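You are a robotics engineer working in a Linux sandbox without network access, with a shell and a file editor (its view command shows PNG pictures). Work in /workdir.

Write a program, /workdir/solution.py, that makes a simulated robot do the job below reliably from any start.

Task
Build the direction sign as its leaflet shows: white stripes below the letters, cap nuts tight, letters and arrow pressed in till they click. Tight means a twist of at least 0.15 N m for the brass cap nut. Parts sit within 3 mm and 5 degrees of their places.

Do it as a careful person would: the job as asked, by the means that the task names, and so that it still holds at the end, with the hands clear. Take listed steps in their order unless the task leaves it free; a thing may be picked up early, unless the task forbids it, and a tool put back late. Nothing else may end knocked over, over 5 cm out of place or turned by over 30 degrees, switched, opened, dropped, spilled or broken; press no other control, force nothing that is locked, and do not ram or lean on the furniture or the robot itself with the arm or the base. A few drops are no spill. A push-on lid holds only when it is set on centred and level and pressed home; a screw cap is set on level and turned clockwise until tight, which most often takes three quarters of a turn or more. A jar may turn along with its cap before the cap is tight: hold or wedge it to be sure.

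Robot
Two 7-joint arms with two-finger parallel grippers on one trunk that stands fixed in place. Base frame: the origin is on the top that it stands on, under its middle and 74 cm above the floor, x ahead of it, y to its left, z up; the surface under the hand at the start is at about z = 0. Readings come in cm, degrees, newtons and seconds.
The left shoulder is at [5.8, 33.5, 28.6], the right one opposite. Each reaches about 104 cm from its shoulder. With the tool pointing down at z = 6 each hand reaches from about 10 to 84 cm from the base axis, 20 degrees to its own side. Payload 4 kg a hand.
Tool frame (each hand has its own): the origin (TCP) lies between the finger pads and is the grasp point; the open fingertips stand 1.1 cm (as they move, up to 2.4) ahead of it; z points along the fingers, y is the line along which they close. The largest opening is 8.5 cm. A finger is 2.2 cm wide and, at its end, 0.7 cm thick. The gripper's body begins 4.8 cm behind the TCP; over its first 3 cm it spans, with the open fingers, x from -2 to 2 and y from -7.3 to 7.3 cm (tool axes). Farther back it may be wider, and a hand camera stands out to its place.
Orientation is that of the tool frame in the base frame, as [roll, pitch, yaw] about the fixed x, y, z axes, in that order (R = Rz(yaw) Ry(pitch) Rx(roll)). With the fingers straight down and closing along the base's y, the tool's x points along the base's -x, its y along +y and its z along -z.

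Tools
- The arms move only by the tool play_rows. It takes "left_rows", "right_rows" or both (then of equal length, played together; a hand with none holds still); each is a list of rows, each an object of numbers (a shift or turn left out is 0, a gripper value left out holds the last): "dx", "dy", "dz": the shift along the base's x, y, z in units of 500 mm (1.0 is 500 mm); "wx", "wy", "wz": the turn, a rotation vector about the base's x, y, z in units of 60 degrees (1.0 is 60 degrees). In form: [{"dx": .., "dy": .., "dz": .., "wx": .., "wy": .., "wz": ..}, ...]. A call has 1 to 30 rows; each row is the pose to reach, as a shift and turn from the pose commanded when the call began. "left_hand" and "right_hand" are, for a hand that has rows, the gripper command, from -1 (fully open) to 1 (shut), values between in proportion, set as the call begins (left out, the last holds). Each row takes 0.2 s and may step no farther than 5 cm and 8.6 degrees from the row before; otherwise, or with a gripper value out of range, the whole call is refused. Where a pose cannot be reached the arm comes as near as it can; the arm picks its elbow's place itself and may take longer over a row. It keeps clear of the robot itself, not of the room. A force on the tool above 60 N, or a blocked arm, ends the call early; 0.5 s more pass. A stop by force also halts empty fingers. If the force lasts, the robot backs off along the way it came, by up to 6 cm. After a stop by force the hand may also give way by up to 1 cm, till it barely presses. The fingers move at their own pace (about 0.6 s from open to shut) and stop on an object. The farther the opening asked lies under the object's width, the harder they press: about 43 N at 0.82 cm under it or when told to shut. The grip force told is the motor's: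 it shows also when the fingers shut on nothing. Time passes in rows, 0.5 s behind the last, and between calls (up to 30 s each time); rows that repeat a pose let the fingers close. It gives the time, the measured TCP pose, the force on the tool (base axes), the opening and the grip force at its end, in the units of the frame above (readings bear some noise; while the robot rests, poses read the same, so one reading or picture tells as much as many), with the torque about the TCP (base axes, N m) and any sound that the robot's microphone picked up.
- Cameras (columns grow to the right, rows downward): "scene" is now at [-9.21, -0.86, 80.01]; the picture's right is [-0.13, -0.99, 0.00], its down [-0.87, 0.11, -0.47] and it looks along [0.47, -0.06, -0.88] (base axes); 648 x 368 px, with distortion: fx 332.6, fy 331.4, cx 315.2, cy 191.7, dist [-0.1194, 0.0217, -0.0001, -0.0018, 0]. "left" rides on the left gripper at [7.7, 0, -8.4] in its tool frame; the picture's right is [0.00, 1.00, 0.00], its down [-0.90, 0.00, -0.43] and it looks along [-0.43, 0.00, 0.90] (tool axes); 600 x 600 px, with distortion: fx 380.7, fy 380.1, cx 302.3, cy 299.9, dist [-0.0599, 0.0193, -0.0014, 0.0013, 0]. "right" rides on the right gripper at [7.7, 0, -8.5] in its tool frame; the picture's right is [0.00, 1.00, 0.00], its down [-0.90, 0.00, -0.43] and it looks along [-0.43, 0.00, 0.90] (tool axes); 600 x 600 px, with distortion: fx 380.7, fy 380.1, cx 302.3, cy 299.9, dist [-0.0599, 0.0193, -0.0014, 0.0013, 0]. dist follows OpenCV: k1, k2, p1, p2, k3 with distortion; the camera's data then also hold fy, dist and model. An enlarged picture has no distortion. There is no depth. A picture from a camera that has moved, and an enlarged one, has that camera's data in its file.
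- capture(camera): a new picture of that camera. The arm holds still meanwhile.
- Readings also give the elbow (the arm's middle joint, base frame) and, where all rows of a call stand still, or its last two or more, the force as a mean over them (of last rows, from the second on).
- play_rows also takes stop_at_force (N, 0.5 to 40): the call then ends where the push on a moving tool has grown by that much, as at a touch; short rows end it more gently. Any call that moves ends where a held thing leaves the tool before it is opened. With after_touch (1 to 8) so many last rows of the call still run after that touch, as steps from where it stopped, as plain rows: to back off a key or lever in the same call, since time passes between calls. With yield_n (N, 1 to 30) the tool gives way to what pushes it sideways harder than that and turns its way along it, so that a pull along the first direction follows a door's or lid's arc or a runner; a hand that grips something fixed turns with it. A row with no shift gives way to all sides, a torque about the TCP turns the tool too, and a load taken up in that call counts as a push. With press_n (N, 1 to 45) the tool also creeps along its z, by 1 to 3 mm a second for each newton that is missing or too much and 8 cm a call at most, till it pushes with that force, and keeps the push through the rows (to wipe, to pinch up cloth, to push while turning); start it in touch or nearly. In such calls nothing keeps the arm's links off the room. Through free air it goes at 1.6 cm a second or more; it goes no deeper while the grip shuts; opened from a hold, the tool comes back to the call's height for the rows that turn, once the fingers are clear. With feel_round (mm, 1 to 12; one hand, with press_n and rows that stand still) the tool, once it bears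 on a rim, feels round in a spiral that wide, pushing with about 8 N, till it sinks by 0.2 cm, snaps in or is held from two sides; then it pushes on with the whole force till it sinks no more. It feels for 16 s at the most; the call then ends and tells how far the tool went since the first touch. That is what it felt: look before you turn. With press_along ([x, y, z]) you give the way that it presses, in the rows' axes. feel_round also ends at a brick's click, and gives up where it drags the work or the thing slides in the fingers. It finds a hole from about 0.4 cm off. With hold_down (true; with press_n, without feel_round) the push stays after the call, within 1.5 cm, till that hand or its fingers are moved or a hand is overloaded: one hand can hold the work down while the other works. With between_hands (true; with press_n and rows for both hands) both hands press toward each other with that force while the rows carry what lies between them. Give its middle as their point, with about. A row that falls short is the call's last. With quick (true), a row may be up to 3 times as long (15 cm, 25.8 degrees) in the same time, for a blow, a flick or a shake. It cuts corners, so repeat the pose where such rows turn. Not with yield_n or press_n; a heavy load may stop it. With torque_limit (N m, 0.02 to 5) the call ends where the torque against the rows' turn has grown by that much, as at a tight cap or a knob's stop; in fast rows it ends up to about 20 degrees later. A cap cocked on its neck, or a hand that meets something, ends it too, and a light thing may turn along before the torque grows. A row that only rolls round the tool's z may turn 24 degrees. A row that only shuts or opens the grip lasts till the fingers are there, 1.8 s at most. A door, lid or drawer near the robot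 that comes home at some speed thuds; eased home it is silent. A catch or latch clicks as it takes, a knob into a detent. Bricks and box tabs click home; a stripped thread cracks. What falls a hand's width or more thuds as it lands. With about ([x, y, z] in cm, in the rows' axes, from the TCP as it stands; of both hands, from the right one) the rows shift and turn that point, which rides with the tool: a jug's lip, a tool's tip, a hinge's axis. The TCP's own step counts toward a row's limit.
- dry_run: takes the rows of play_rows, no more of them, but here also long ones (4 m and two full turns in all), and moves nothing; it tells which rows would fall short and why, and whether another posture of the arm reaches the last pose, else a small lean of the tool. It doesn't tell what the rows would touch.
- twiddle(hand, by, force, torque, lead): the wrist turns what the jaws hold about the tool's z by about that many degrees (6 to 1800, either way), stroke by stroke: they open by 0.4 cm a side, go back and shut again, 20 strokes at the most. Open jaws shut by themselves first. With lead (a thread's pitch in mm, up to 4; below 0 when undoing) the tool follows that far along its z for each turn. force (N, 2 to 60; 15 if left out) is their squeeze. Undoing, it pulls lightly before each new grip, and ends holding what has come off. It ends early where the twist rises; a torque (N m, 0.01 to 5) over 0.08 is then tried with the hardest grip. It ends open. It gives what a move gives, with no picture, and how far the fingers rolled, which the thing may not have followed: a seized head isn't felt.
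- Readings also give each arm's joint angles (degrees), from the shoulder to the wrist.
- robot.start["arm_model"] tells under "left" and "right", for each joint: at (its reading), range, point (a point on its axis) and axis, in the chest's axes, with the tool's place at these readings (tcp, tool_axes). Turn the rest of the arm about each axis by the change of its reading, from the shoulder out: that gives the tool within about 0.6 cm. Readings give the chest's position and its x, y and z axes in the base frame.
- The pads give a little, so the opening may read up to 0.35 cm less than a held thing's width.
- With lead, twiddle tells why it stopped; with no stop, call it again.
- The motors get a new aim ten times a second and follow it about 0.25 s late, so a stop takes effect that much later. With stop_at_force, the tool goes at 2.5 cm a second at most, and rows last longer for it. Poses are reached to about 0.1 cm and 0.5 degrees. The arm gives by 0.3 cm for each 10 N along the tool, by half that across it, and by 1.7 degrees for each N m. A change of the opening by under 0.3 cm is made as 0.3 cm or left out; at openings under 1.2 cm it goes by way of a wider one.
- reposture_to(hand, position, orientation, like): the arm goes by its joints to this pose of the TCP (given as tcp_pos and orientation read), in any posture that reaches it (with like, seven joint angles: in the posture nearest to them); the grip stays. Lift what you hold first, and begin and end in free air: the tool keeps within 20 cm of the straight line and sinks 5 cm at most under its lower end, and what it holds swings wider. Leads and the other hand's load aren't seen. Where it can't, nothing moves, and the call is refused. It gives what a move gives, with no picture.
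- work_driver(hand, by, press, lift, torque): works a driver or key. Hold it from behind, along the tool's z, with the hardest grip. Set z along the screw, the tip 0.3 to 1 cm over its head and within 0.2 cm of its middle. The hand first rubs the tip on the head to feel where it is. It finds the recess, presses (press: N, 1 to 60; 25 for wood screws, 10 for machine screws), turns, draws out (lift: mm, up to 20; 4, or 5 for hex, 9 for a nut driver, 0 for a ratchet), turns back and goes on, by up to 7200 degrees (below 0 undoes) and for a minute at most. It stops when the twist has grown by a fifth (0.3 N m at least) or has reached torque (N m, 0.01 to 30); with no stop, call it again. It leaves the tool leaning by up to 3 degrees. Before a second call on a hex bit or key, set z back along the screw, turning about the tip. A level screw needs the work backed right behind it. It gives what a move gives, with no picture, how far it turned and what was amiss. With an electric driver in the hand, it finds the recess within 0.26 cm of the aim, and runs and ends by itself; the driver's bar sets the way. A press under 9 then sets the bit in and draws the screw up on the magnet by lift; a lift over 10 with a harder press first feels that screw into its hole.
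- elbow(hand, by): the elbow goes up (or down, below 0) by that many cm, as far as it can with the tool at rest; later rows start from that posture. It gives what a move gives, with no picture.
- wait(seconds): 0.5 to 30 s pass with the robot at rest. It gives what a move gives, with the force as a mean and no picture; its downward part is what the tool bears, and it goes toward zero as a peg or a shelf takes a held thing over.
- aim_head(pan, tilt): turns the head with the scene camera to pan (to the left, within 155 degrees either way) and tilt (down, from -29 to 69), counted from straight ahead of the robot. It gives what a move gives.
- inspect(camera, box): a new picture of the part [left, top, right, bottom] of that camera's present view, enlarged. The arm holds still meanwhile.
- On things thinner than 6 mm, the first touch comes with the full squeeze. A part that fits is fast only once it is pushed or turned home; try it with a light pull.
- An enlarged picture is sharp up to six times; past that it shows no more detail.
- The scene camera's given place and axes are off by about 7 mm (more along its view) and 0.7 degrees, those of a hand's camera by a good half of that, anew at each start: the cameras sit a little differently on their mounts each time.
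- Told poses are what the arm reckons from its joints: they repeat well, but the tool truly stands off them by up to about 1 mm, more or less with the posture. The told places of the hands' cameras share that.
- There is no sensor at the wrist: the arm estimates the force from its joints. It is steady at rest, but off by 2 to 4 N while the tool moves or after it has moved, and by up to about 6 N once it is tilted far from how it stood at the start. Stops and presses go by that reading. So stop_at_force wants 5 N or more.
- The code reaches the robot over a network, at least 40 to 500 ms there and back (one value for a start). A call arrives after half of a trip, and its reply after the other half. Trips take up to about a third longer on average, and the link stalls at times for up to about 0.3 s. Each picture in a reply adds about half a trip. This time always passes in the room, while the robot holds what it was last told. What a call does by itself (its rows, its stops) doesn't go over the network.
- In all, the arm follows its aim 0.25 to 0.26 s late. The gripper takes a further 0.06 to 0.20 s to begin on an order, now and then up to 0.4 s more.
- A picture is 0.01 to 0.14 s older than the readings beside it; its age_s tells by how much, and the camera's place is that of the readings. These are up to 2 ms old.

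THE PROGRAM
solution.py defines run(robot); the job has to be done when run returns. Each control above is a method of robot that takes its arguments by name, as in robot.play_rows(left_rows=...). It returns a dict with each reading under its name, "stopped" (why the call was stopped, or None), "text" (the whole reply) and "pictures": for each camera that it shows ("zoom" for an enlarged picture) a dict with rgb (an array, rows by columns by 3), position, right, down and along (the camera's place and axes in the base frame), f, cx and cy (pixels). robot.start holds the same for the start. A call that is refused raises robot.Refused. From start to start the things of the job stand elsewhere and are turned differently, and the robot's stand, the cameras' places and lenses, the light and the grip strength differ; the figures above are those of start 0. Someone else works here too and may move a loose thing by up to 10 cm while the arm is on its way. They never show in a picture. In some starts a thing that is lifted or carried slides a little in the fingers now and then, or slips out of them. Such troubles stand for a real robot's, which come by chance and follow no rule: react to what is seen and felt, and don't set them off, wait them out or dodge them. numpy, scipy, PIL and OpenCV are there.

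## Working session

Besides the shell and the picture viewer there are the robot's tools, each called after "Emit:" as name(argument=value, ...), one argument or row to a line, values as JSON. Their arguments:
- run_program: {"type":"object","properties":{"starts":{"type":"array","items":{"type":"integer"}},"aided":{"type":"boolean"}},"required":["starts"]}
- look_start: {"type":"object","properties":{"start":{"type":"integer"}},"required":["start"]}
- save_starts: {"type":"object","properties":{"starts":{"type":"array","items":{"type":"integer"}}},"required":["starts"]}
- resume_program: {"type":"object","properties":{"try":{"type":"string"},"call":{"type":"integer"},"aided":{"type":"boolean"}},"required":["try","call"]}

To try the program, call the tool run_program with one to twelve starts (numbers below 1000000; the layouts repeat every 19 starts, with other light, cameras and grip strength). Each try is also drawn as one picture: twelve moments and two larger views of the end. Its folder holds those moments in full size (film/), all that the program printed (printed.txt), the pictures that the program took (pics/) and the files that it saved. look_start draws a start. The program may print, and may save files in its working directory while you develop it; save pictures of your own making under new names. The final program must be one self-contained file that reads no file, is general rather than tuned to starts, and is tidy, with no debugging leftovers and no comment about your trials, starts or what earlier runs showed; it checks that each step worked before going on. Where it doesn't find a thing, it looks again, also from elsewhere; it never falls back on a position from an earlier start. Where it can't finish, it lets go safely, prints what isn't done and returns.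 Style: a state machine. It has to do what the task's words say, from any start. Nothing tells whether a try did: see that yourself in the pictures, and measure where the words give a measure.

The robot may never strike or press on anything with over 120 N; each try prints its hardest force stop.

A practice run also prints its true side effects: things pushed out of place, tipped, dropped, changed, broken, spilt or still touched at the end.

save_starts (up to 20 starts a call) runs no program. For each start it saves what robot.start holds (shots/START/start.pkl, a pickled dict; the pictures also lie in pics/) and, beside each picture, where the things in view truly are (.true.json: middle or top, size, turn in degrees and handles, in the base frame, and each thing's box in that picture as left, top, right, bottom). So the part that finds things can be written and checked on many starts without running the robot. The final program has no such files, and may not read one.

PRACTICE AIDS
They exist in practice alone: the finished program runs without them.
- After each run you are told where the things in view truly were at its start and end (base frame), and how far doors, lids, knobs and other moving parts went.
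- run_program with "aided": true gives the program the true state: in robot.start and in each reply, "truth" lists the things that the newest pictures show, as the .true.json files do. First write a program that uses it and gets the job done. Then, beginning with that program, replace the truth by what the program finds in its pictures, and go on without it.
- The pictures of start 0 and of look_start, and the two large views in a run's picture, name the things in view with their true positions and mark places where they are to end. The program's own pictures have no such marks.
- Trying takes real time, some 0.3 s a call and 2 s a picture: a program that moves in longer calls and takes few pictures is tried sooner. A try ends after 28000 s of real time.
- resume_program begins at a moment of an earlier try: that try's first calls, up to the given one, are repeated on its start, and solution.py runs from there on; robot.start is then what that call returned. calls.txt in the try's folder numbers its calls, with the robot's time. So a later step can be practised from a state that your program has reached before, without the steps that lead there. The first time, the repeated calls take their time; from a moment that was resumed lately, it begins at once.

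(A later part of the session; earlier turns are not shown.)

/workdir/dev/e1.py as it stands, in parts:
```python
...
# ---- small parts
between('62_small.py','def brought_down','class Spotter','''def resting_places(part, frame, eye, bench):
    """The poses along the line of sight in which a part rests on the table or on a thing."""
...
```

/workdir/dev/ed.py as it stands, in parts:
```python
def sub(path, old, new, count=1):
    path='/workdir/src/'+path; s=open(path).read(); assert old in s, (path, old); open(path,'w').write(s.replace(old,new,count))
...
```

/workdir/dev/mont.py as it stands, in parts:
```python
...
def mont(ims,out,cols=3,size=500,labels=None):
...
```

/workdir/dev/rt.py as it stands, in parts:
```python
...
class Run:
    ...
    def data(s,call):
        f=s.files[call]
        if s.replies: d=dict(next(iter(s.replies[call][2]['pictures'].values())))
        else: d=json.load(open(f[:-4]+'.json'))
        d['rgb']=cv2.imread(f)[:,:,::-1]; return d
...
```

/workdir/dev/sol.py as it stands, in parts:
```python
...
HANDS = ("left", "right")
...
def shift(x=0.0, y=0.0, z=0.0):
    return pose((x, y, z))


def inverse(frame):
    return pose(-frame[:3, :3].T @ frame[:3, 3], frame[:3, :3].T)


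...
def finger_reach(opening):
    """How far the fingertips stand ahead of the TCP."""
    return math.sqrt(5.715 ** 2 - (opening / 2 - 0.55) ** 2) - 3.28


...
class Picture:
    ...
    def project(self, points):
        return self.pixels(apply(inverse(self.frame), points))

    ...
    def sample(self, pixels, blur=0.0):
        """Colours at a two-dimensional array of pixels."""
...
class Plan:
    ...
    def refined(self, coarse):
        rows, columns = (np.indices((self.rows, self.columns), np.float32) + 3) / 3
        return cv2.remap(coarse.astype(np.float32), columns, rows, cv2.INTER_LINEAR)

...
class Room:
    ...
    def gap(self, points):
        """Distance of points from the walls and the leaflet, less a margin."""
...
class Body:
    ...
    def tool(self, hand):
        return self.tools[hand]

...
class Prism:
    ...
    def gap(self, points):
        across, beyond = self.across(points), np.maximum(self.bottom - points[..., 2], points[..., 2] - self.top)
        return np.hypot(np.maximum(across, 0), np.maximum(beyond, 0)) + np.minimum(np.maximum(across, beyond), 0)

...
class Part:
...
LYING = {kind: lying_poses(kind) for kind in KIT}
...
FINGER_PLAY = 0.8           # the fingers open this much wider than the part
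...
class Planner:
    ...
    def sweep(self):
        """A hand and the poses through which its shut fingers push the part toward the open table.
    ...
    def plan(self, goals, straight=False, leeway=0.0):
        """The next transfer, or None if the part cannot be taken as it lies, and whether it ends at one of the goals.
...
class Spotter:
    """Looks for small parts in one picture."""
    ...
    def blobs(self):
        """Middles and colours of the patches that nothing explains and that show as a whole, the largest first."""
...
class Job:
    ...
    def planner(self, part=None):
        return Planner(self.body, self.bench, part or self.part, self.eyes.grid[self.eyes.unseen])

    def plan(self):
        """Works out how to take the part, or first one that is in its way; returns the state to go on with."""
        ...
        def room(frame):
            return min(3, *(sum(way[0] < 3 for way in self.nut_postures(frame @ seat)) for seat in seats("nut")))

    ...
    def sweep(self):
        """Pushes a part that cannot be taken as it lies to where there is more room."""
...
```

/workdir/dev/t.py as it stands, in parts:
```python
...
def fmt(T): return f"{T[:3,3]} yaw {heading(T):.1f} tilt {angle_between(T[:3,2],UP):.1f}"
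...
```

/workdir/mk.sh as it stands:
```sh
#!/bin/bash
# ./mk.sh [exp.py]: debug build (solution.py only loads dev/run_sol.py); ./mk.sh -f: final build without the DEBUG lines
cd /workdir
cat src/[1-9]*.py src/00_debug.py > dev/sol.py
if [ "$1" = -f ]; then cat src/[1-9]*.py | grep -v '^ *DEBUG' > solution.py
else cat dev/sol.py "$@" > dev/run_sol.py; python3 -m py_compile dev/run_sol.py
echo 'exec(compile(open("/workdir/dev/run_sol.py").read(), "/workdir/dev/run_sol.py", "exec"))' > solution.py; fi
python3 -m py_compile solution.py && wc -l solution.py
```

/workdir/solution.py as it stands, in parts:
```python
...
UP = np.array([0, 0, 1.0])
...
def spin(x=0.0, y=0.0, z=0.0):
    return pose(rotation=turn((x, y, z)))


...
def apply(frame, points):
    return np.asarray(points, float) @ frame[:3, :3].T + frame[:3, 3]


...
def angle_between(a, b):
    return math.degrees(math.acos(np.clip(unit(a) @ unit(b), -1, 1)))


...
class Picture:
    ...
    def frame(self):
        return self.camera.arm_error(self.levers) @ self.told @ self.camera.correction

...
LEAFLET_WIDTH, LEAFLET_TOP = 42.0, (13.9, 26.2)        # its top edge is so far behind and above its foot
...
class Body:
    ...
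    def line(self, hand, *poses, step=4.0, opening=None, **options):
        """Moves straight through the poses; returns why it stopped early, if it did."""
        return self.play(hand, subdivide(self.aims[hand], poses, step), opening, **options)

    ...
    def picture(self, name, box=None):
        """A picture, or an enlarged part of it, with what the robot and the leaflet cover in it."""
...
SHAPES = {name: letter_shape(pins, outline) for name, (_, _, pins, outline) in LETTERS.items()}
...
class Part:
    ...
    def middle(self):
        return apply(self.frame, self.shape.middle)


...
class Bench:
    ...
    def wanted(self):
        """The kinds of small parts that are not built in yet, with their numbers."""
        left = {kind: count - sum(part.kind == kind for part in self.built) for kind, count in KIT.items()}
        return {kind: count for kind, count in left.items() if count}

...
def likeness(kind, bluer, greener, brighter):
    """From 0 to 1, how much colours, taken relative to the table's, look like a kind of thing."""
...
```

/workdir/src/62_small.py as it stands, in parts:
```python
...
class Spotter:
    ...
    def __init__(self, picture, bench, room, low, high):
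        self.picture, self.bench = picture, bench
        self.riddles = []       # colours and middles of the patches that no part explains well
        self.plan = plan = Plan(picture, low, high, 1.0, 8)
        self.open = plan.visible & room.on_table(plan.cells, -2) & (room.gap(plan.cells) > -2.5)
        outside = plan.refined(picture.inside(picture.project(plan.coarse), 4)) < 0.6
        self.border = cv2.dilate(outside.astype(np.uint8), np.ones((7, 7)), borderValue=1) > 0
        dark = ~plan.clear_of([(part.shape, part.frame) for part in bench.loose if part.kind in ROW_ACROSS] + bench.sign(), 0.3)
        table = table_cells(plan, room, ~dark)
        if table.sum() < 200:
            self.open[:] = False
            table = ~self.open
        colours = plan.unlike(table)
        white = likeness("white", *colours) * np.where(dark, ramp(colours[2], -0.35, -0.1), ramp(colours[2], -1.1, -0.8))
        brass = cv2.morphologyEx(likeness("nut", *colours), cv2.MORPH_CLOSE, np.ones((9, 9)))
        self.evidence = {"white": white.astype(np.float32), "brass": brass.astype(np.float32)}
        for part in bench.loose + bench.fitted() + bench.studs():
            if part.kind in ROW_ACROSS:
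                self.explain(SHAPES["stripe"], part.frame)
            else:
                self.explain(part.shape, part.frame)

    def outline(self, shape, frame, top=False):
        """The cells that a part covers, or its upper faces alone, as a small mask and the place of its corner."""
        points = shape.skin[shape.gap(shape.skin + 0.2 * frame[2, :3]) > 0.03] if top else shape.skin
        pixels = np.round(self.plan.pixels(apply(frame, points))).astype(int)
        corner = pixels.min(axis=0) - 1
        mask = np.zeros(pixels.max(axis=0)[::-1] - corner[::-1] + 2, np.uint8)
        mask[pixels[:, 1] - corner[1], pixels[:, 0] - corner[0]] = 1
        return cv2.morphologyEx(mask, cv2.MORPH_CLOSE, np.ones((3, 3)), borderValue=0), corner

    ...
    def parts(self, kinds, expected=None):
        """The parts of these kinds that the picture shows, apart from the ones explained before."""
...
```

View /workdir/view/a.png

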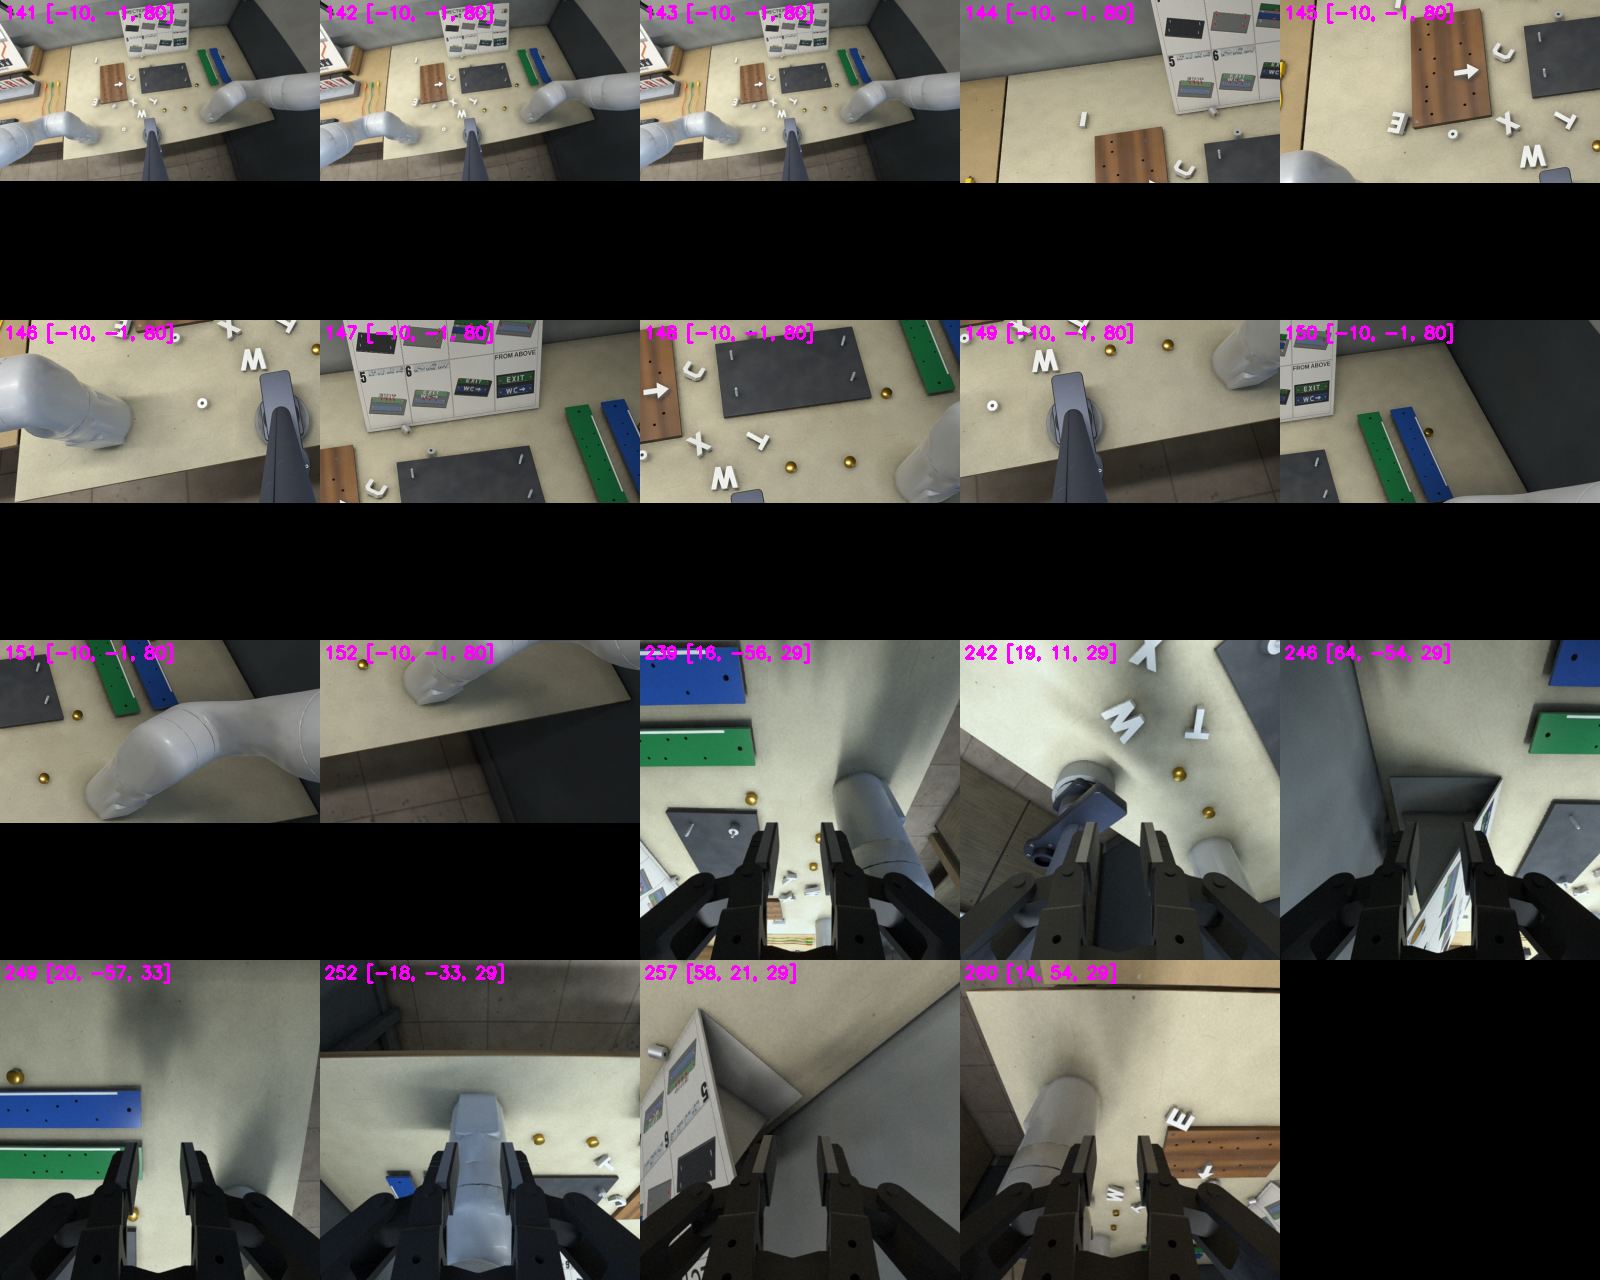

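```bash
cd /workdir/dev && cat > q65.py <<'E'
from rt import *
sol.DEBUG_LEVEL=0
A=Run('031_start104'); B=Run('030_start104')
def setup():
    job=A.job(89); return job
def pic(job,c):
    d=B.data(c); name=os.path.basename(B.files[c])[:-4].split('_')[1]
    pos=np.array(d['position'])
    cam='scene' if pos[2]>70 else CAM.get(c,'right')
    p=Picture(job.body.cameras[cam],d)
    if cam in HANDS: job.body.tools[cam]=p.told@inverse(p.camera.mount)
    p.cover=[]; return p
CAM={}
if __name__=='__main__':
    job=setup(); print('leaflet',fmt(job.body.room.leaflet))
    ims=[];ls=[]
    for c in (112,130,133,137,139,144,147):
        p=pic(job,c); job.bench.loose=[q for q in job.bench.loose if q.kind!='barrel']
        s=Spotter(p,job.bench,job.body.room,np.array([40,-14.]),np.array([64,10.]))
        col=p.sample(s.plan.refined(p.project(s.plan.coarse))).astype(np.uint8)
        ev=np.stack([s.evidence['white'],s.evidence['white']*s.open,s.open*0.4],-1)
        ims+=[col,(ev*255).astype(np.uint8)]; ls+=[str(c),'']
        print(c,[(round(b[0],1),b[1],b[3].round(1)) for b in s.blobs()])
    mont(ims,'../view/a.png',cols=6,size=260,labels=ls)
E
python3 q65.py; grep -n "LEAFLET" ../src/*.py | head -20
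```

```text
leaflet [ 53.8   -14.103   0.   ] yaw 0.0 tilt 0.0
112 [(3.0, 'white', array([48.1, -9.2,  1. ]))]
130 [(3.5, 'white', array([44.7, -6.6,  1. ])), (3.1, 'white', array([52.7, -1.9,  1. ]))]
133 [(3.1, 'white', array([45.7, -6.6,  1. ]))]
137 [(3.4, 'white', array([45.2, -6.8,  1. ]))]
139 [(3.2, 'white', array([45.2, -6.1,  1. ]))]
144 [(3.6, 'white', array([45.5, -6.6,  1. ]))]
147 [(3.7, 'white', array([45.5, -6.6,  1. ]))]
../src/30_body.py:4:LEAFLET_WIDTH, LEAFLET_TOP = 42.0, (13.9, 26.2)        # its top edge is so far behind and above its foot
../src/30_body.py:37:            sine, cosine = unit(LEAFLET_TOP)
../src/30_body.py:38:            front = np.maximum(z * sine - x * cosine, z - LEAFLET_TOP[1] - 1)
../src/30_body.py:39:            beside = np.abs(y) - LEAFLET_WIDTH / 2
../src/40_shapes.py:194:    leaflet=Shape(Prism([(0, 0), (16, 0), LEAFLET_TOP], -LEAFLET_WIDTH / 2, LEAFLET_WIDTH / 2, 1.0)),
../src/60_finding.py:86:        sheet = (x > 0) & (x < 2.5) & (np.abs(y) < LEAFLET_WIDTH / 2)
../src/60_finding.py:87:        rim = (x > -1.5) & (x < 2.5) & (np.abs(y) < LEAFLET_WIDTH / 2 + 2) & ~sheet
```

View /workdir/view/a.png

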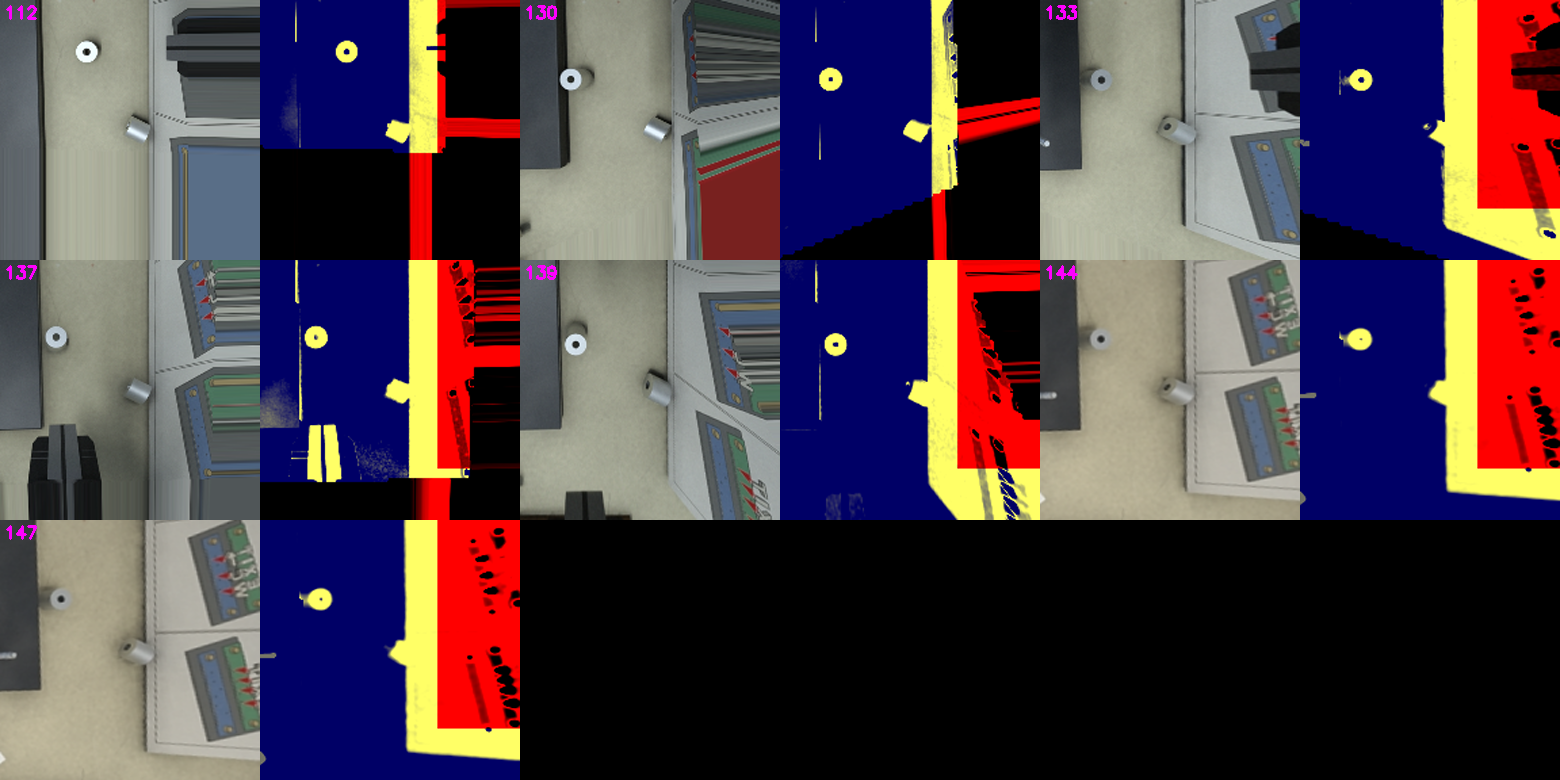

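```bash
cd /workdir && cat src/50_bench.py | sed -n 60,201p; sed -n 1,25p src/30_body.py; cat dev/ed.py
```

```text
    return frames


def turned_over(kind, frame, angle=180):
    """The pose in which a part has the same outline, but another side up."""
    middle = pose(SHAPES[kind].middle)
    return frame @ middle @ (spin(x=angle) if kind in ("E", "C", "arrow") else spin(y=angle)) @ inverse(middle)


def turns_alike(kind):
    """The angles by which a part can be turned over and keep its outline."""
    return (90, 180, 270) if kind == "I" else (180,)


def on_edge(kind, frame):
    """Whether a letter stands on one of its narrow sides."""
    return kind in LETTERS and kind != "I" and abs(frame[2, 2]) < 0.7


def look_alikes(kind, frame):
    """The poses that a part's pose may have been mistaken for."""
    if kind in ROUND:
        spot = shift(*apply(frame, SHAPES[kind].middle) - (0, 0, 0.9))
        return [spot @ spin(z=yaw) @ way for way in LYING[kind][0] + LYING[kind][2]
                for yaw in range(0, 1 if abs(way[2, 2]) > 0.5 else 180 if kind == "barrel" else 360, 30)]
    return [way for angle in turns_alike(kind) if kind in LETTERS for way in stable_near(kind, turned_over(kind, frame, angle))]


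def resting(shape, down):
    """The pose on the table, over the origin, in which a direction of the shape points down."""
    axis = np.cross(down, -UP) if abs(down[2]) < 0.9999 else np.array([0, 1.0, 0])
    frame = spin(*unit(axis) * angle_between(down, -UP)) @ shift(*-shape.middle)
    return shift(z=-apply(frame, shape.corners)[:, 2].min()) @ frame


def toppled(shape, down):
    """The direction of a shape that points down once it has come to rest from a pose in which another one did."""
    corners = shape.corners - shape.filling.mean(axis=0)
    for _ in range(300):
        lowest = corners[(corners @ down).argmax()]
        down = unit(unit(down) - 0.015 * unit(np.cross(down, np.cross(lowest, down))))
    return down


def lying_poses(kind):
    """The ways that a part can lie: the usual, the leaning and the rare ones."""
    shape = SHAPES[kind]
    if kind in ROUND:
        return [resting(shape, -UP)], [], [resting(shape, down) for down in ((1, 0, 0), UP)[:1 + (kind == "nut")]]
    hull, weight = ConvexHull(shape.corners).equations, shape.filling.mean(axis=0)
    downs = [-UP]
    for plane in hull:
        foot = weight - (plane[:3] @ weight + plane[3]) * plane[:3]
        if (hull[:, :3] @ foot + hull[:, 3]).max() < 0.005 and all(angle_between(plane[:3], down) > 8 for down in downs):
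            downs.append(plane[:3])
    usual = [abs(down[0]) > 0.9 if kind == "I" else down[2] < -0.9 for down in downs]
    upright = np.array([1.0, 0, 0]) if kind == "I" else -UP
    leaning = [turn(upright * lean) @ turn((0, 27, 0)) @ upright for lean in range(0, 360, 45)]
    return ([resting(shape, down) for down, often in zip(downs, usual) if often], [resting(shape, down) for down in leaning],
            [resting(shape, down) for down, often in zip(downs, usual) if not often])


LYING = {kind: lying_poses(kind) for kind in KIT}


class Bench:
    """The things on the table, as far as they have been seen."""

    def __init__(self):
        self.fixtures = []      # the wooden board and the slats' rests
        self.plate = None
        self.loose = []
        self.built = []         # the parts on the plate; their frames are relative to it

    def fitted(self):
        """The built parts where they now are."""
        return [Part(part.kind, self.plate.frame @ part.frame) for part in self.built]

    def studs(self):
        return [Part("stud", self.plate.frame @ shift(*stud)) for stud in STUDS] if self.plate else []

    def sign(self):
        """Shapes and poses of the plate and of what is built on it."""
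        return [(part.shape, part.frame) for part in [self.plate] + self.fitted()] if self.plate else []

    def whole_sign(self):
        """The plate and what is built on it as one shape."""
        return Shape(*self.plate.shape.prisms, *(part.shape.prisms[0].moved(part.frame[:3, 3]) for part in self.built))

    def of_kind(self, kind):
        return [part for part in self.loose if part.kind == kind]

    def nearest(self, part, radius):
        """The loose part of the same kind that lies nearest to a part, within a radius, or None."""
        near = [other for other in self.of_kind(part.kind) if np.linalg.norm(other.middle - part.middle) < radius]
        return min(near, key=lambda other: np.linalg.norm(other.middle - part.middle), default=None)

    def neighbours(self, part):
        """The loose small parts that lie too near a part to leave room for a finger, the nearest first."""
        points = apply(part.frame, part.shape.edges[:, :3])
        gaps = {other: other.shape.gap(apply(inverse(other.frame), points)).min() for other in self.loose if other is not part and other.kind in KIT}
        return sorted((other for other in gaps if gaps[other] < 2.0), key=gaps.get)

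    def free_seats(self, kind):
        taken = [part.middle for part in self.built if part.kind == kind]
        return [seat for seat in seats(kind) if all(np.linalg.norm(seat[:3, 3] - middle) > 3 for middle in taken)]

    def seat_of(self, part):
        """The free seat that a loose part is in, or None."""
        for seat in self.free_seats(part.kind):
            for frame in equivalents(part.kind, part.frame):
                off = inverse(self.plate.frame @ seat) @ frame
                if in_place(part.kind, off) and abs(heading(off)) < 20:
                    return seat
        return None

    def to_do(self):
        return [kind for kind in ORDER if self.free_seats(kind)]

    def wanted(self):
        """The kinds of small parts that are not built in yet, with their numbers."""
        left = {kind: count - sum(part.kind == kind for part in self.built) for kind, count in KIT.items()}
        return {kind: count for kind, count in left.items() if count}

    def things(self, without=None):
        return [(part.shape, part.frame) for part in self.fixtures + self.loose if part is not without] + self.sign()

    def pins_sunk(self, shape, frame):
        """How deep a part would be in the table or the plate, which have no holes for its pins."""
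        points = apply(frame, shape.edges[:, :3])
        return -min(points[:, 2].min(), self.plate.shape.gap(apply(inverse(self.plate.frame), points)).min())

    def gap(self, points, without=None, matters=3.0):
        """Distance of points from the table and the things on it, right as far as it matters."""
        gaps = points[..., 2].copy()
        middle = points.reshape(-1, 3).mean(axis=0)
        spread = np.linalg.norm(points - middle, axis=-1).max()
        for shape, frame in self.things(without):
            back = inverse(frame)
            if box_gap(apply(back, middle), shape.low, shape.high) < spread + matters:
                gaps = np.minimum(gaps, shape.gap(apply(back, points)))
        return gaps

# ---------------------------------------------------------------- the room

LEAFLET_WIDTH, LEAFLET_TOP = 42.0, (13.9, 26.2)        # its top edge is so far behind and above its foot
TRAVEL_FLOOR = 5.4          # fingertips and loads travel above this height, clear of studs and nuts
DRAWN_IN = np.array([0, 8, 0, 118, 0, 54, 0.0])        # a posture with the hand close to the shoulder
ARM_GIVE = 0.037            # cm for each newton along the tool


class Trouble(Exception):
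    """A step did not work."""


class NoWay(Trouble):
    """The arm has not moved, as it finds no way to where it should go."""


class Room:
    """What the arms have to keep away from, as far as it has been seen."""

    def __init__(self):
        self.table = None       # lowest and highest x and y; walls stand at the far and the right edge
        self.leaflet = None     # frame in the middle of its foot, x pointing away from the reader

    def on_table(self, points, margin=0.0):
def sub(path, old, new, count=1):
    path='/workdir/src/'+path; s=open(path).read(); assert old in s, (path, old); open(path,'w').write(s.replace(old,new,count))
def between(path, a, b, new):
    "replace from a up to (not including) b"
    path='/workdir/src/'+path; s=open(path).read(); i=s.index(a); j=s.index(b,i+1) if b else len(s); open(path,'w').write(s[:i]+new+s[j:])
```

```bash
cd /workdir && cp -r src src_030 && sed -n '/^class Body/,$p' src/30_body.py | sed -n '1,330p' | grep -n -A32 'def clearance' ; sed -n '/    def reach/,/    def /p;/    def covered/,/    def /p' src/30_body.py; sed -n '/def hides/,/^def \|^class /p' src/40_shapes.py | head -60
```

```text
49:    def clearance(self, hand, postures, floor=None, other_parked=True, opening=None):
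50-        """For each posture, the room left to the table, the furniture and the robot itself."""
51-        arm = self.arms[hand]
52-        other = HANDS[hand == "left"]
53-        opening = self.opening(hand) if opening is None else opening
54-        centres, radii = arm.spheres(postures, opening)
55-        tools = arm.chain(postures)[2]
56-        others, other_radii = self.arms[other].spheres(
57-            self.parking(other) if other_parked and other not in self.parked else self.posture(other))
58-        robot = np.concatenate([MAST_SPHERES, self.arms[other].foot_spheres, np.c_[others[0], other_radii]])
59-        upper_arm = np.concatenate([centres[:, :4], np.broadcast_to(radii[:4, None], (len(centres), 4, 1))], axis=2)
60-        links, hand_end = len(LINK_SPHERES), len(radii) - len(arm.load)
61-        gaps = [(self.room.gap(centres) - radii)[:, 1:].min(axis=1),
62-                *(self.room.gap(apply_each(tools, (0, side * (opening / 2 + 0.4), finger_reach(opening)))) - 0.5 for side in (-1, 1)),
63-                (centres[:, :hand_end, 2] - radii[:hand_end]).min(axis=1),
64-                (centres[:, 1:links, 2] - radii[1:links]).min(axis=1) - TRAVEL_FLOOR,
65-                sphere_gaps(centres[:, 1:], radii[1:], robot) - 1.0,
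66-                sphere_gaps(centres[:, links - 2:], radii[links - 2:], arm.foot_spheres) - 1.0,
67-                sphere_gaps(centres[:, links - 1:], radii[links - 1:], upper_arm) - 1.0]
68-        if floor is not None:
69-            tips = apply_each(tools, (0, 0, 2.5))[:, 2]
70-            gaps += [tips - floor, (centres[:, links:, 2] - np.minimum(radii[links:], 1.5)).min(axis=1) - floor]
71-        return np.min(gaps, axis=0)
72-
73-    def postures(self, hand, poses, floor=None, opening=None):
74-        """The postures at the first pose from which the hand gets to all of them, with their costs, the best first."""
75-        arm = self.arms[hand]
76-        postures, swivels = arm.postures_for(poses[0])
77-        costs, reached = np.abs(swivels) / 25, np.ones(len(postures), bool)
78-        later = postures
79-        for target in poses:
80-            if not reached.any():
81-                return []
    def reach(self, hand, poses, floor=None, opening=None):
        return next(iter(self.postures(hand, poses, floor, opening)), (None, math.inf))

    def play(self, hand, poses, opening=None, **options):
    def covered(self, picture, postures=None, tool=None):
        picture.cover, spheres = [], [MAST_SPHERES[MAST_SPHERES[:, 2] < 70]]
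        for hand, arm in self.arms.items():
            posture = postures[hand] if postures else self.posture(hand)
            spheres += [arm.foot_spheres, arm.outline_spheres(posture, hand != picture.camera.name)]
        picture.spheres = np.concatenate(spheres)
        if self.room.leaflet is not None:
            picture.cover.append((SHAPES["leaflet"], self.room.leaflet @ spin(x=90)))
        if picture.camera.name in HANDS:
            tool = self.tool(picture.camera.name) if tool is None else tool
            opening = self.opening(picture.camera.name)
            picture.cover += [(SHAPES["finger"], tool @ spin(z=side) @ shift(0, opening / 2, finger_reach(opening)))
                              for side in (0, 180)] + [(SHAPES["palm"], tool)]
        return picture

    def view_of(self, hand, point, radius):
    def hides(self, points, eye, grow=0.0):
        """Which points the prism, grown by so much, hides from the eye."""
        rays = eye - points
        rays[np.abs(rays) < 1e-6] = 1e-6
        low, high = np.r_[self.low, self.bottom + 0.01] - grow, np.r_[self.high, self.top - 0.01] + grow
        first, second = (low - points) / rays, (high - points) / rays
        enter, leave = np.maximum(np.minimum(first, second).max(axis=1), 0), np.minimum(np.maximum(first, second).min(axis=1), 1)
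        hidden = leave > enter
        steps = enter[hidden, None] + (leave - enter)[hidden, None] * np.linspace(0.03, 0.97, 9)
        passed = points[hidden, None] + steps[..., None] * rays[hidden, None]
        hidden[hidden] = self.across(passed).min(axis=1) < grow - 0.02 - self.cell / 2
        return hidden


class Shape:
    def hides(self, points, eye, grow=0.0):
        return np.any([prism.hides(points, eye, grow) for prism in self.prisms], axis=0)

    def edges_seen_from(self, eye):
        """Points on the edges that show from a place, and the edges' directions."""
        rays = unit(eye - self.edges[:, :3])
        one, other = (np.sum(rays * self.edges[:, k:k + 3], axis=1) for k in (6, 9))
        edges = self.edges[np.where(self.edges[:, 12] > 0, np.maximum(one, other) > 0.1, one * other < 0)]
        edges = edges[~self.hides(edges[:, :3], eye)]
        return edges[:, :3], edges[:, 3:6]


PLATE_TOP, STUD_TOP, BARREL_HEIGHT, SLAT_THICKNESS = 1.2, 4.3, 1.8, 0.6
LETTER_THICKNESS, PIN_LENGTH, BOARD_TOP, REST_TOP, PLATE_ROUNDING = 1.2, 0.8, 1.4, 1.6, 0.12
NUT_WIDTH, NUT_TURNS, NUT_PITCH = 2.19, 6, 0.1
STUD_ALONG, ROW_ACROSS = 12.2, {"green": 4.5, "blue": -4.5}
STUDS = [(along, across) for across in ROW_ACROSS.values() for along in (-STUD_ALONG, STUD_ALONG)]

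# For each letter: its slat, its place along the slat, its two pins and its outline.
LETTERS = {
    "E": ("green", -5.6, [(-1.05, 1.5), (0.8, -1.65)],
          mirrored([(-1.5, -2.1), (1.5, -2.1), (1.5, -1.2), (-0.6, -1.2), (-0.6, -0.45), (1.2, -0.45)], "x")),
    "X": ("green", -1.3, [(-0.82, -1.5), (0.82, 1.5)],
          mirrored([(0, -1.0), (0.6, -2.1), (1.7, -2.1), (0.55, 0), (1.7, 2.1), (0.6, 2.1), (0, 1.0)], "y")),
    "I": ("green", 2.1, [(0, -1.4), (0, 1.4)], rectangle(1.2, 4.2)),
    "T": ("green", 5.4, [(-1.0, 1.65), (0, -1.5)],
          mirrored([(0.45, -2.1), (0.45, 1.2), (1.6, 1.2), (1.6, 2.1)], "y")),
    "W": ("blue", -5.2, [(-1.95, 1.5), (1.1, -1.4)],
          mirrored([(0, 0.4), (0.6, -2.1), (1.6, -2.1), (2.6, 2.1), (1.6, 2.1), (1.1, -0.1), (0.5, 2.1)], "y")),
    "C": ("blue", 0.1, [(-1.15, -0.6), (0.9, 1.65)],
          mirrored([(-1.6, -1.3), (-0.8, -2.1), (1.6, -2.1), (1.6, -1.2), (-0.4, -1.2), (-0.7, -0.9)], "x")),
    "arrow": ("blue", 5.7, [(-1.8, 0), (1.3, 0)],
              mirrored([(-2.6, -0.6), (0.2, -0.6), (0.2, -1.9), (2.6, 0)], "x")),
}
STRIPE = rectangle(21, 0.35, (0, -2.55))
BOARD_HOLES = [(-11.3, 4.02), (-10.33, -2.87), (-8.12, -4.87), (-3.23, -5.18), (1.62, -4.78), (4.76, -2.94), (-8.15, 4.98),
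               (-4.76, 4.88), (-3.23, -2.08), (-1.74, 3.18), (1.86, 2.9), (8.38, 4.0), (11.2, 4.0), (4.72, 5.93)]


def slat_shape(colour):
```

```bash
cd /workdir/dev && python3 - <<'E'
from ed import *
sub('62_small.py','''        brass = cv2.morphologyEx(likeness("nut", *colours), cv2.MORPH_CLOSE, np.ones((9, 9)))
''','''        white[self.paper(room.leaflet, white)] *= 0.45
        brass = cv2.morphologyEx(likeness("nut", *colours), cv2.MORPH_CLOSE, np.ones((9, 9)))
''')
sub('62_small.py','''    def outline(self, shape, frame, top=False):''','''    def paper(self, leaflet, white):
        """The cells that show the leaflet's lower part, which a white part at its foot would else blend into."""
        plan = self.plan
        rays = plan.cells - self.picture.eye
        x, y, _ = np.moveaxis(apply(inverse(leaflet), plan.cells - rays * plan.height / rays[..., 2:]), -1, 0)
        along = (np.abs(y) < LEAFLET_WIDTH / 2) & (np.abs(x) < 1.5) & ~self.border
        lines = ((place, white[along & (np.abs(x - place) < 0.1)]) for place in np.arange(-1.2, 1.2, 0.1))
        foot = next((place for place, line in lines if len(line) > 80 and line.mean() > 0.5), -0.3)
        return (x > foot - 0.15) & (x < 8) & (np.abs(y) < LEAFLET_WIDTH / 2 + 0.8)

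    def outline(self, shape, frame, top=False):''')
E
cd .. && ./mk.sh >/dev/null && cp final_030.py solution.py && cd dev && cat > q66.py <<'E'
from q65 import *
job=setup(); ims=[];ls=[]
for c in (112,130,133,137,139,144,147,257):
    p=pic(job,c); job.bench.loose=[q for q in job.bench.loose if q.kind!='barrel']
    p.cover=[(SHAPES["leaflet"], job.body.room.leaflet @ spin(x=90))]
    s=Spotter(p,job.bench,job.body.room,np.array([40,-14.]),np.array([64,10.]))
    col=p.sample(s.plan.refined(p.project(s.plan.coarse))).astype(np.uint8)
    ev=np.stack([s.evidence['white'],s.evidence['white']*s.open,s.open*0.4],-1)
    ims+=[col,(ev*255).astype(np.uint8)]; ls+=[str(c),'']
    print(c,[(round(b[0],1),b[3].round(1)) for b in s.blobs()])
    print('    ',[(q.kind,q.middle.round(1),round(angle_between(q.frame[:3,2],UP)),round(q.worth,2)) for q in s.parts(job.bench.wanted())], len(s.riddles))
mont(ims,'../view/a.png',cols=6,size=260,labels=ls)
E
python3 q66.py
```

```text
112 [(3.0, array([52.8, -1.8,  1. ])), (3.0, array([48.1, -9.2,  1. ]))]
     [('barrel', array([52.7, -2.2,  0.9]), 0, 0.32), ('barrel', array([48. , -9.3,  0.9]), 0, 0.92)] 1
130 [(3.5, array([44.7, -6.6,  1. ])), (3.1, array([52.7, -1.9,  1. ]))]
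     [('barrel', array([45.1, -6.7,  0.9]), 0, 0.71), ('barrel', array([52.8, -2.3,  1. ]), 90, 0.31)] 1
133 [(3.1, array([45.7, -6.6,  1. ])), (1.4, array([52.8, -1.7,  1. ]))]
     [('barrel', array([45.1, -6.7,  0.9]), 0, 0.72), ('barrel', array([52.5, -1.9,  1. ]), 90, 0.43)] 1
137 [(3.4, array([45.2, -6.8,  1. ])), (3.3, array([52.8, -1.8,  1. ]))]
     [('barrel', array([45.1, -6.7,  0.9]), 0, 0.74), ('barrel', array([52.6, -2. ,  1. ]), 90, 0.43)] 1
139 [(3.2, array([45.2, -6.1,  1. ])), (2.9, array([52.9, -1.7,  1. ]))]
     [('barrel', array([45.1, -6.8,  0.9]), 0, 0.71), ('barrel', array([52.5, -2.1,  1. ]), 90, 0.53)] 0
144 [(3.6, array([45.5, -6.6,  1. ])), (2.0, array([52.8, -1.8,  1. ]))]
     [('barrel', array([45. , -6.7,  0.9]), 0, 0.68), ('barrel', array([52.4, -1.7,  0.9]), 0, 0.54)] 0
147 [(3.7, array([45.5, -6.6,  1. ])), (2.0, array([52.8, -1.7,  1. ]))]
     [('barrel', array([45. , -6.7,  0.9]), 0, 0.68), ('barrel', array([52.5, -1.7,  0.9]), 0, 0.5)] 0
257 [(4.0, array([52.1, -1.4,  1. ]))]
     [('barrel', array([52.1, -1.3,  1. ]), 90, 0.44)] 1
```

View /workdir/view/a.png

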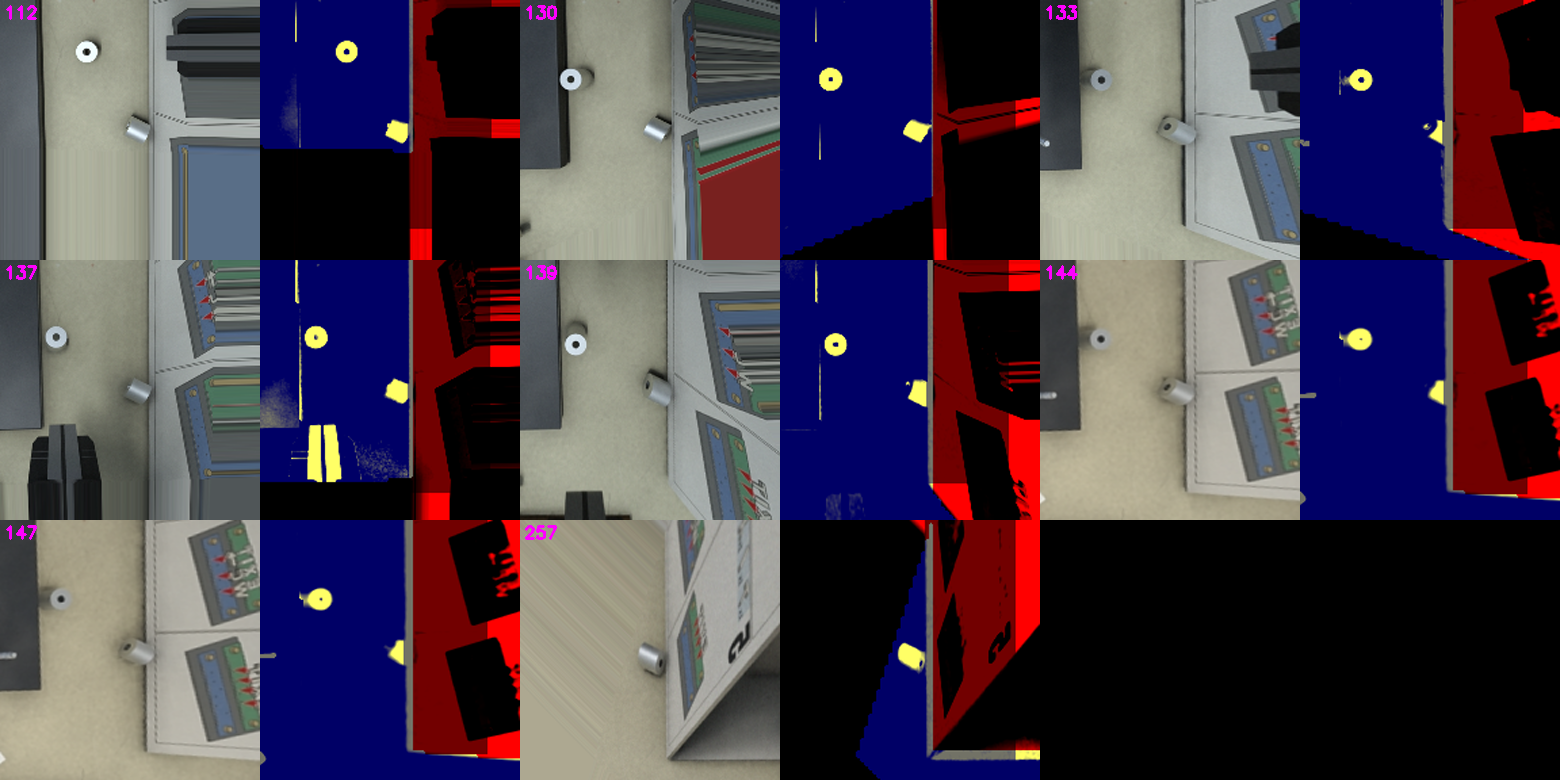

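```bash
cd /workdir/dev && cat > q67.py <<'E'
from q65 import *
import sys
job=setup(); L=job.body.room.leaflet
job.bench.loose=[q for q in job.bench.loose if q.kind!='barrel']
base=list(job.bench.loose)
cases=[('barrel',2,0,yaw,y) for yaw,y in ((30,12),(0,12),(60,-5),(90,0),(135,-15))]+[('barrel',0,0,0,5),('nut',0,0,0,5),('nut',2,0,40,-8),('nut',2,1,0,0),('E',0,0,20,3),('I',0,0,50,3),('W',0,0,100,-10)]
for kind,r,i,yaw,y in cases:
    f=spin(z=yaw)@LYING[kind][r][i]
    x=-0.05-apply(f,SHAPES[kind].corners)[:,0].max()
    part=Part(kind,L@shift(x,y)@f,0.9); job.bench.loose=base+[part]; job.part=part; job.turn=kind
    t=time.time(); st=job.plan().__name__; out=''
    if st=='take':
        T=job.transfer; tool=T.start@T.grasp.tool
        out=f"{T.hand} final={job.seat is not None} tilt {angle_between(tool[:3,2],-UP):.0f} q {T.grasp.quality:.2f}"
        finger=np.concatenate([p.edges[:,:3] for p in SHAPES['finger'].prisms[:2]]); w=T.grasp.width+FINGER_PLAY
        tips=np.concatenate([apply(tool@spin(z=s)@shift(0,w/2,finger_reach(w)),finger) for s in (0,180)])
        out+=f" true gap {job.body.room.gap(tips).min()+0.8:.2f}"
    else:
        try:
            h,path=job.planner().sweep(); out=f"{h} way {(path[-1]-path[1])[:2,3].round(1)} tilt {angle_between(path[1][:3,2],-UP):.0f}"
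        except Trouble as e: out=str(e)
    print(kind,r,i,yaw,y,st,out,f'{time.time()-t:.1f}s',flush=True)
E
timeout 400 python3 q67.py
```

```text
barrel 2 0 30 12 sweep left way [-0.3 -7.6] tilt 22 3.4s
barrel 2 0 0 12 sweep the barrel can be neither taken nor pushed from where it lies 17.3s
barrel 2 0 60 -5 sweep right way [-0.3 -7.6] tilt 22 2.1s
barrel 2 0 90 0 sweep the barrel can be neither taken nor pushed from where it lies 16.2s
barrel 2 0 135 -15 sweep right way [0.3 7.6] tilt 22 2.1s
barrel 0 0 0 5 sweep the barrel can be neither taken nor pushed from where it lies 18.8s
nut 0 0 0 5 sweep the nut can be neither taken nor pushed from where it lies 18.8s
nut 2 0 40 -8 sweep right way [0.3 7.6] tilt 22 6.7s
nut 2 1 0 0 take left final=False tilt 45 q 0.54 true gap 1.03 1.3s
E 0 0 20 3 take right final=True tilt 0 q 1.00 true gap 0.35 0.2s
I 0 0 50 3 take right final=False tilt 0 q 1.00 true gap 0.43 3.5s
W 0 0 100 -10 take left final=True tilt 0 q 1.00 true gap 2.68 0.3s
```

```bash
cd /workdir && sed -n '/    def postures/,/    def reach/p;/    def travel/,/    def covered/p' src/30_body.py | head -190; grep -n -A8 'def hand_spheres\|def pointing_down\|def finger_reach' src/*.py | cut -d- -f3- | head -50
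```

```text
    def postures(self, hand, poses, floor=None, opening=None):
        """The postures at the first pose from which the hand gets to all of them, with their costs, the best first."""
        arm = self.arms[hand]
        postures, swivels = arm.postures_for(poses[0])
        costs, reached = np.abs(swivels) / 25, np.ones(len(postures), bool)
        later = postures
        for target in poses:
            if not reached.any():
                return []
            later, there = arm.settle(later, target)
            clearance, room = self.clearance(hand, later, floor, opening=opening), arm.limit_room(later)
            floor = None
            reached &= there & (clearance > 0) & (room > 2)
            strain = np.maximum(12 - room, 0) / 4 + np.maximum(20 - later[:, 5], 0) / 10
            costs += (strain + np.maximum(1.5 - clearance, 0) / 2) / len(poses)
        return [(postures[k], costs[k]) for k in np.argsort(costs) if reached[k]]

    def reach(self, hand, poses, floor=None, opening=None):
    def travel(self, hand, target, then=(), opening=None):
        """Goes to a pose in free air, in a posture from which the poses in `then` can be reached."""
        self.park(HANDS[hand == "left"])
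        self.parked.discard(hand)
        self.rise(hand)
        if opening is not None and opening < self.opening(hand) - 1:
            self.grip(hand, opening, 1)
        above = self.raised(hand, target)
        poses = [above, target, *then]
        near = distance(self.tool(hand), above) < 15
        if not (near and self.can_follow(hand, poses) and self.can_follow(hand, [above], TRAVEL_FLOOR - 0.5)):
            self.take_up_posture(hand, poses, opening)
        self.move(hand, above, target, opening=opening)

    def take_up_posture(self, hand, poses, opening):
        """Goes to the first of the poses in one of the postures that reach them all."""
        for posture, _ in self.postures(hand, poses)[:4]:
            with contextlib.suppress(NoWay):
                self.go_to_posture(hand, posture, opening)
                if not self.can_follow(hand, poses):
                    self.reposture(hand, posture)
                return
        raise NoWay(f"the {hand} hand cannot get to its pose")

    def picture(self, name, box=None):
        """A picture, or an enlarged part of it, with what the robot and the leaflet cover in it."""
        if box is None:
            data = self.robot.capture(camera=name)["pictures"][name]
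        else:
            data = self.robot.inspect(camera=name, box=[int(v) for v in box])["pictures"]["zoom"]
        picture = Picture(self.cameras[name], data)
        if name in HANDS:
            picture.levers = self.arms[name].levers(self.posture(name))
            self.tools[name] = self.arm_error(name) @ picture.told @ inverse(picture.camera.mount)
        return self.covered(picture)

    def foreseen(self, hand, tool, posture):
        """A stand-in for the picture that a hand camera would take with the other arm parked."""
        picture = copy.copy(self.cameras[hand].first)
        picture.told = tool @ self.cameras[hand].mount
        other = HANDS[hand == "left"]
        return self.covered(picture, {hand: posture, other: self.parking(other)}, tool)

    def covered(self, picture, postures=None, tool=None):
src/10_geometry.py:82:def pointing_down(position, yaw=0.0, tilt=0.0):
    """Tool pose with the fingers down. At yaw 0 the hand camera is on the robot's side and
    looks ahead; a positive tilt raises the camera's side of the hand."""
    return pose(position) @ spin(z=yaw) @ spin(y=180) @ spin(y=tilt)


def yaw_of(tool):
    return math.degrees(math.atan2(-tool[0, 1], tool[1, 1]))


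src/20_arm.py:18:def finger_reach(opening):
    """How far the fingertips stand ahead of the TCP."""
    return math.sqrt(5.715 ** 2 - (opening / 2 - 0.55) ** 2) - 3.28


src/20_arm.py:23:def hand_spheres(opening):
    """Spheres round the hand at an opening; the finger pads are treated apart."""
    knuckle, joint = np.array([0, 5.3 + 0.08 * opening, -7.2 - 0.25 * opening, 1.6]), np.array([0, 2.2 + 0.43 * opening, -3.4 - 0.15 * opening, 1.6])
    finger = np.array([knuckle, joint, (knuckle + joint) / 2, (0, 1.2 + opening / 4, -5.8, 2.1)])
    return np.concatenate([WRIST_SPHERES, finger, finger * (1, -1, 1, 1)])


class Arm:
    """Kinematics of one arm; the methods take many postures at once."""
```

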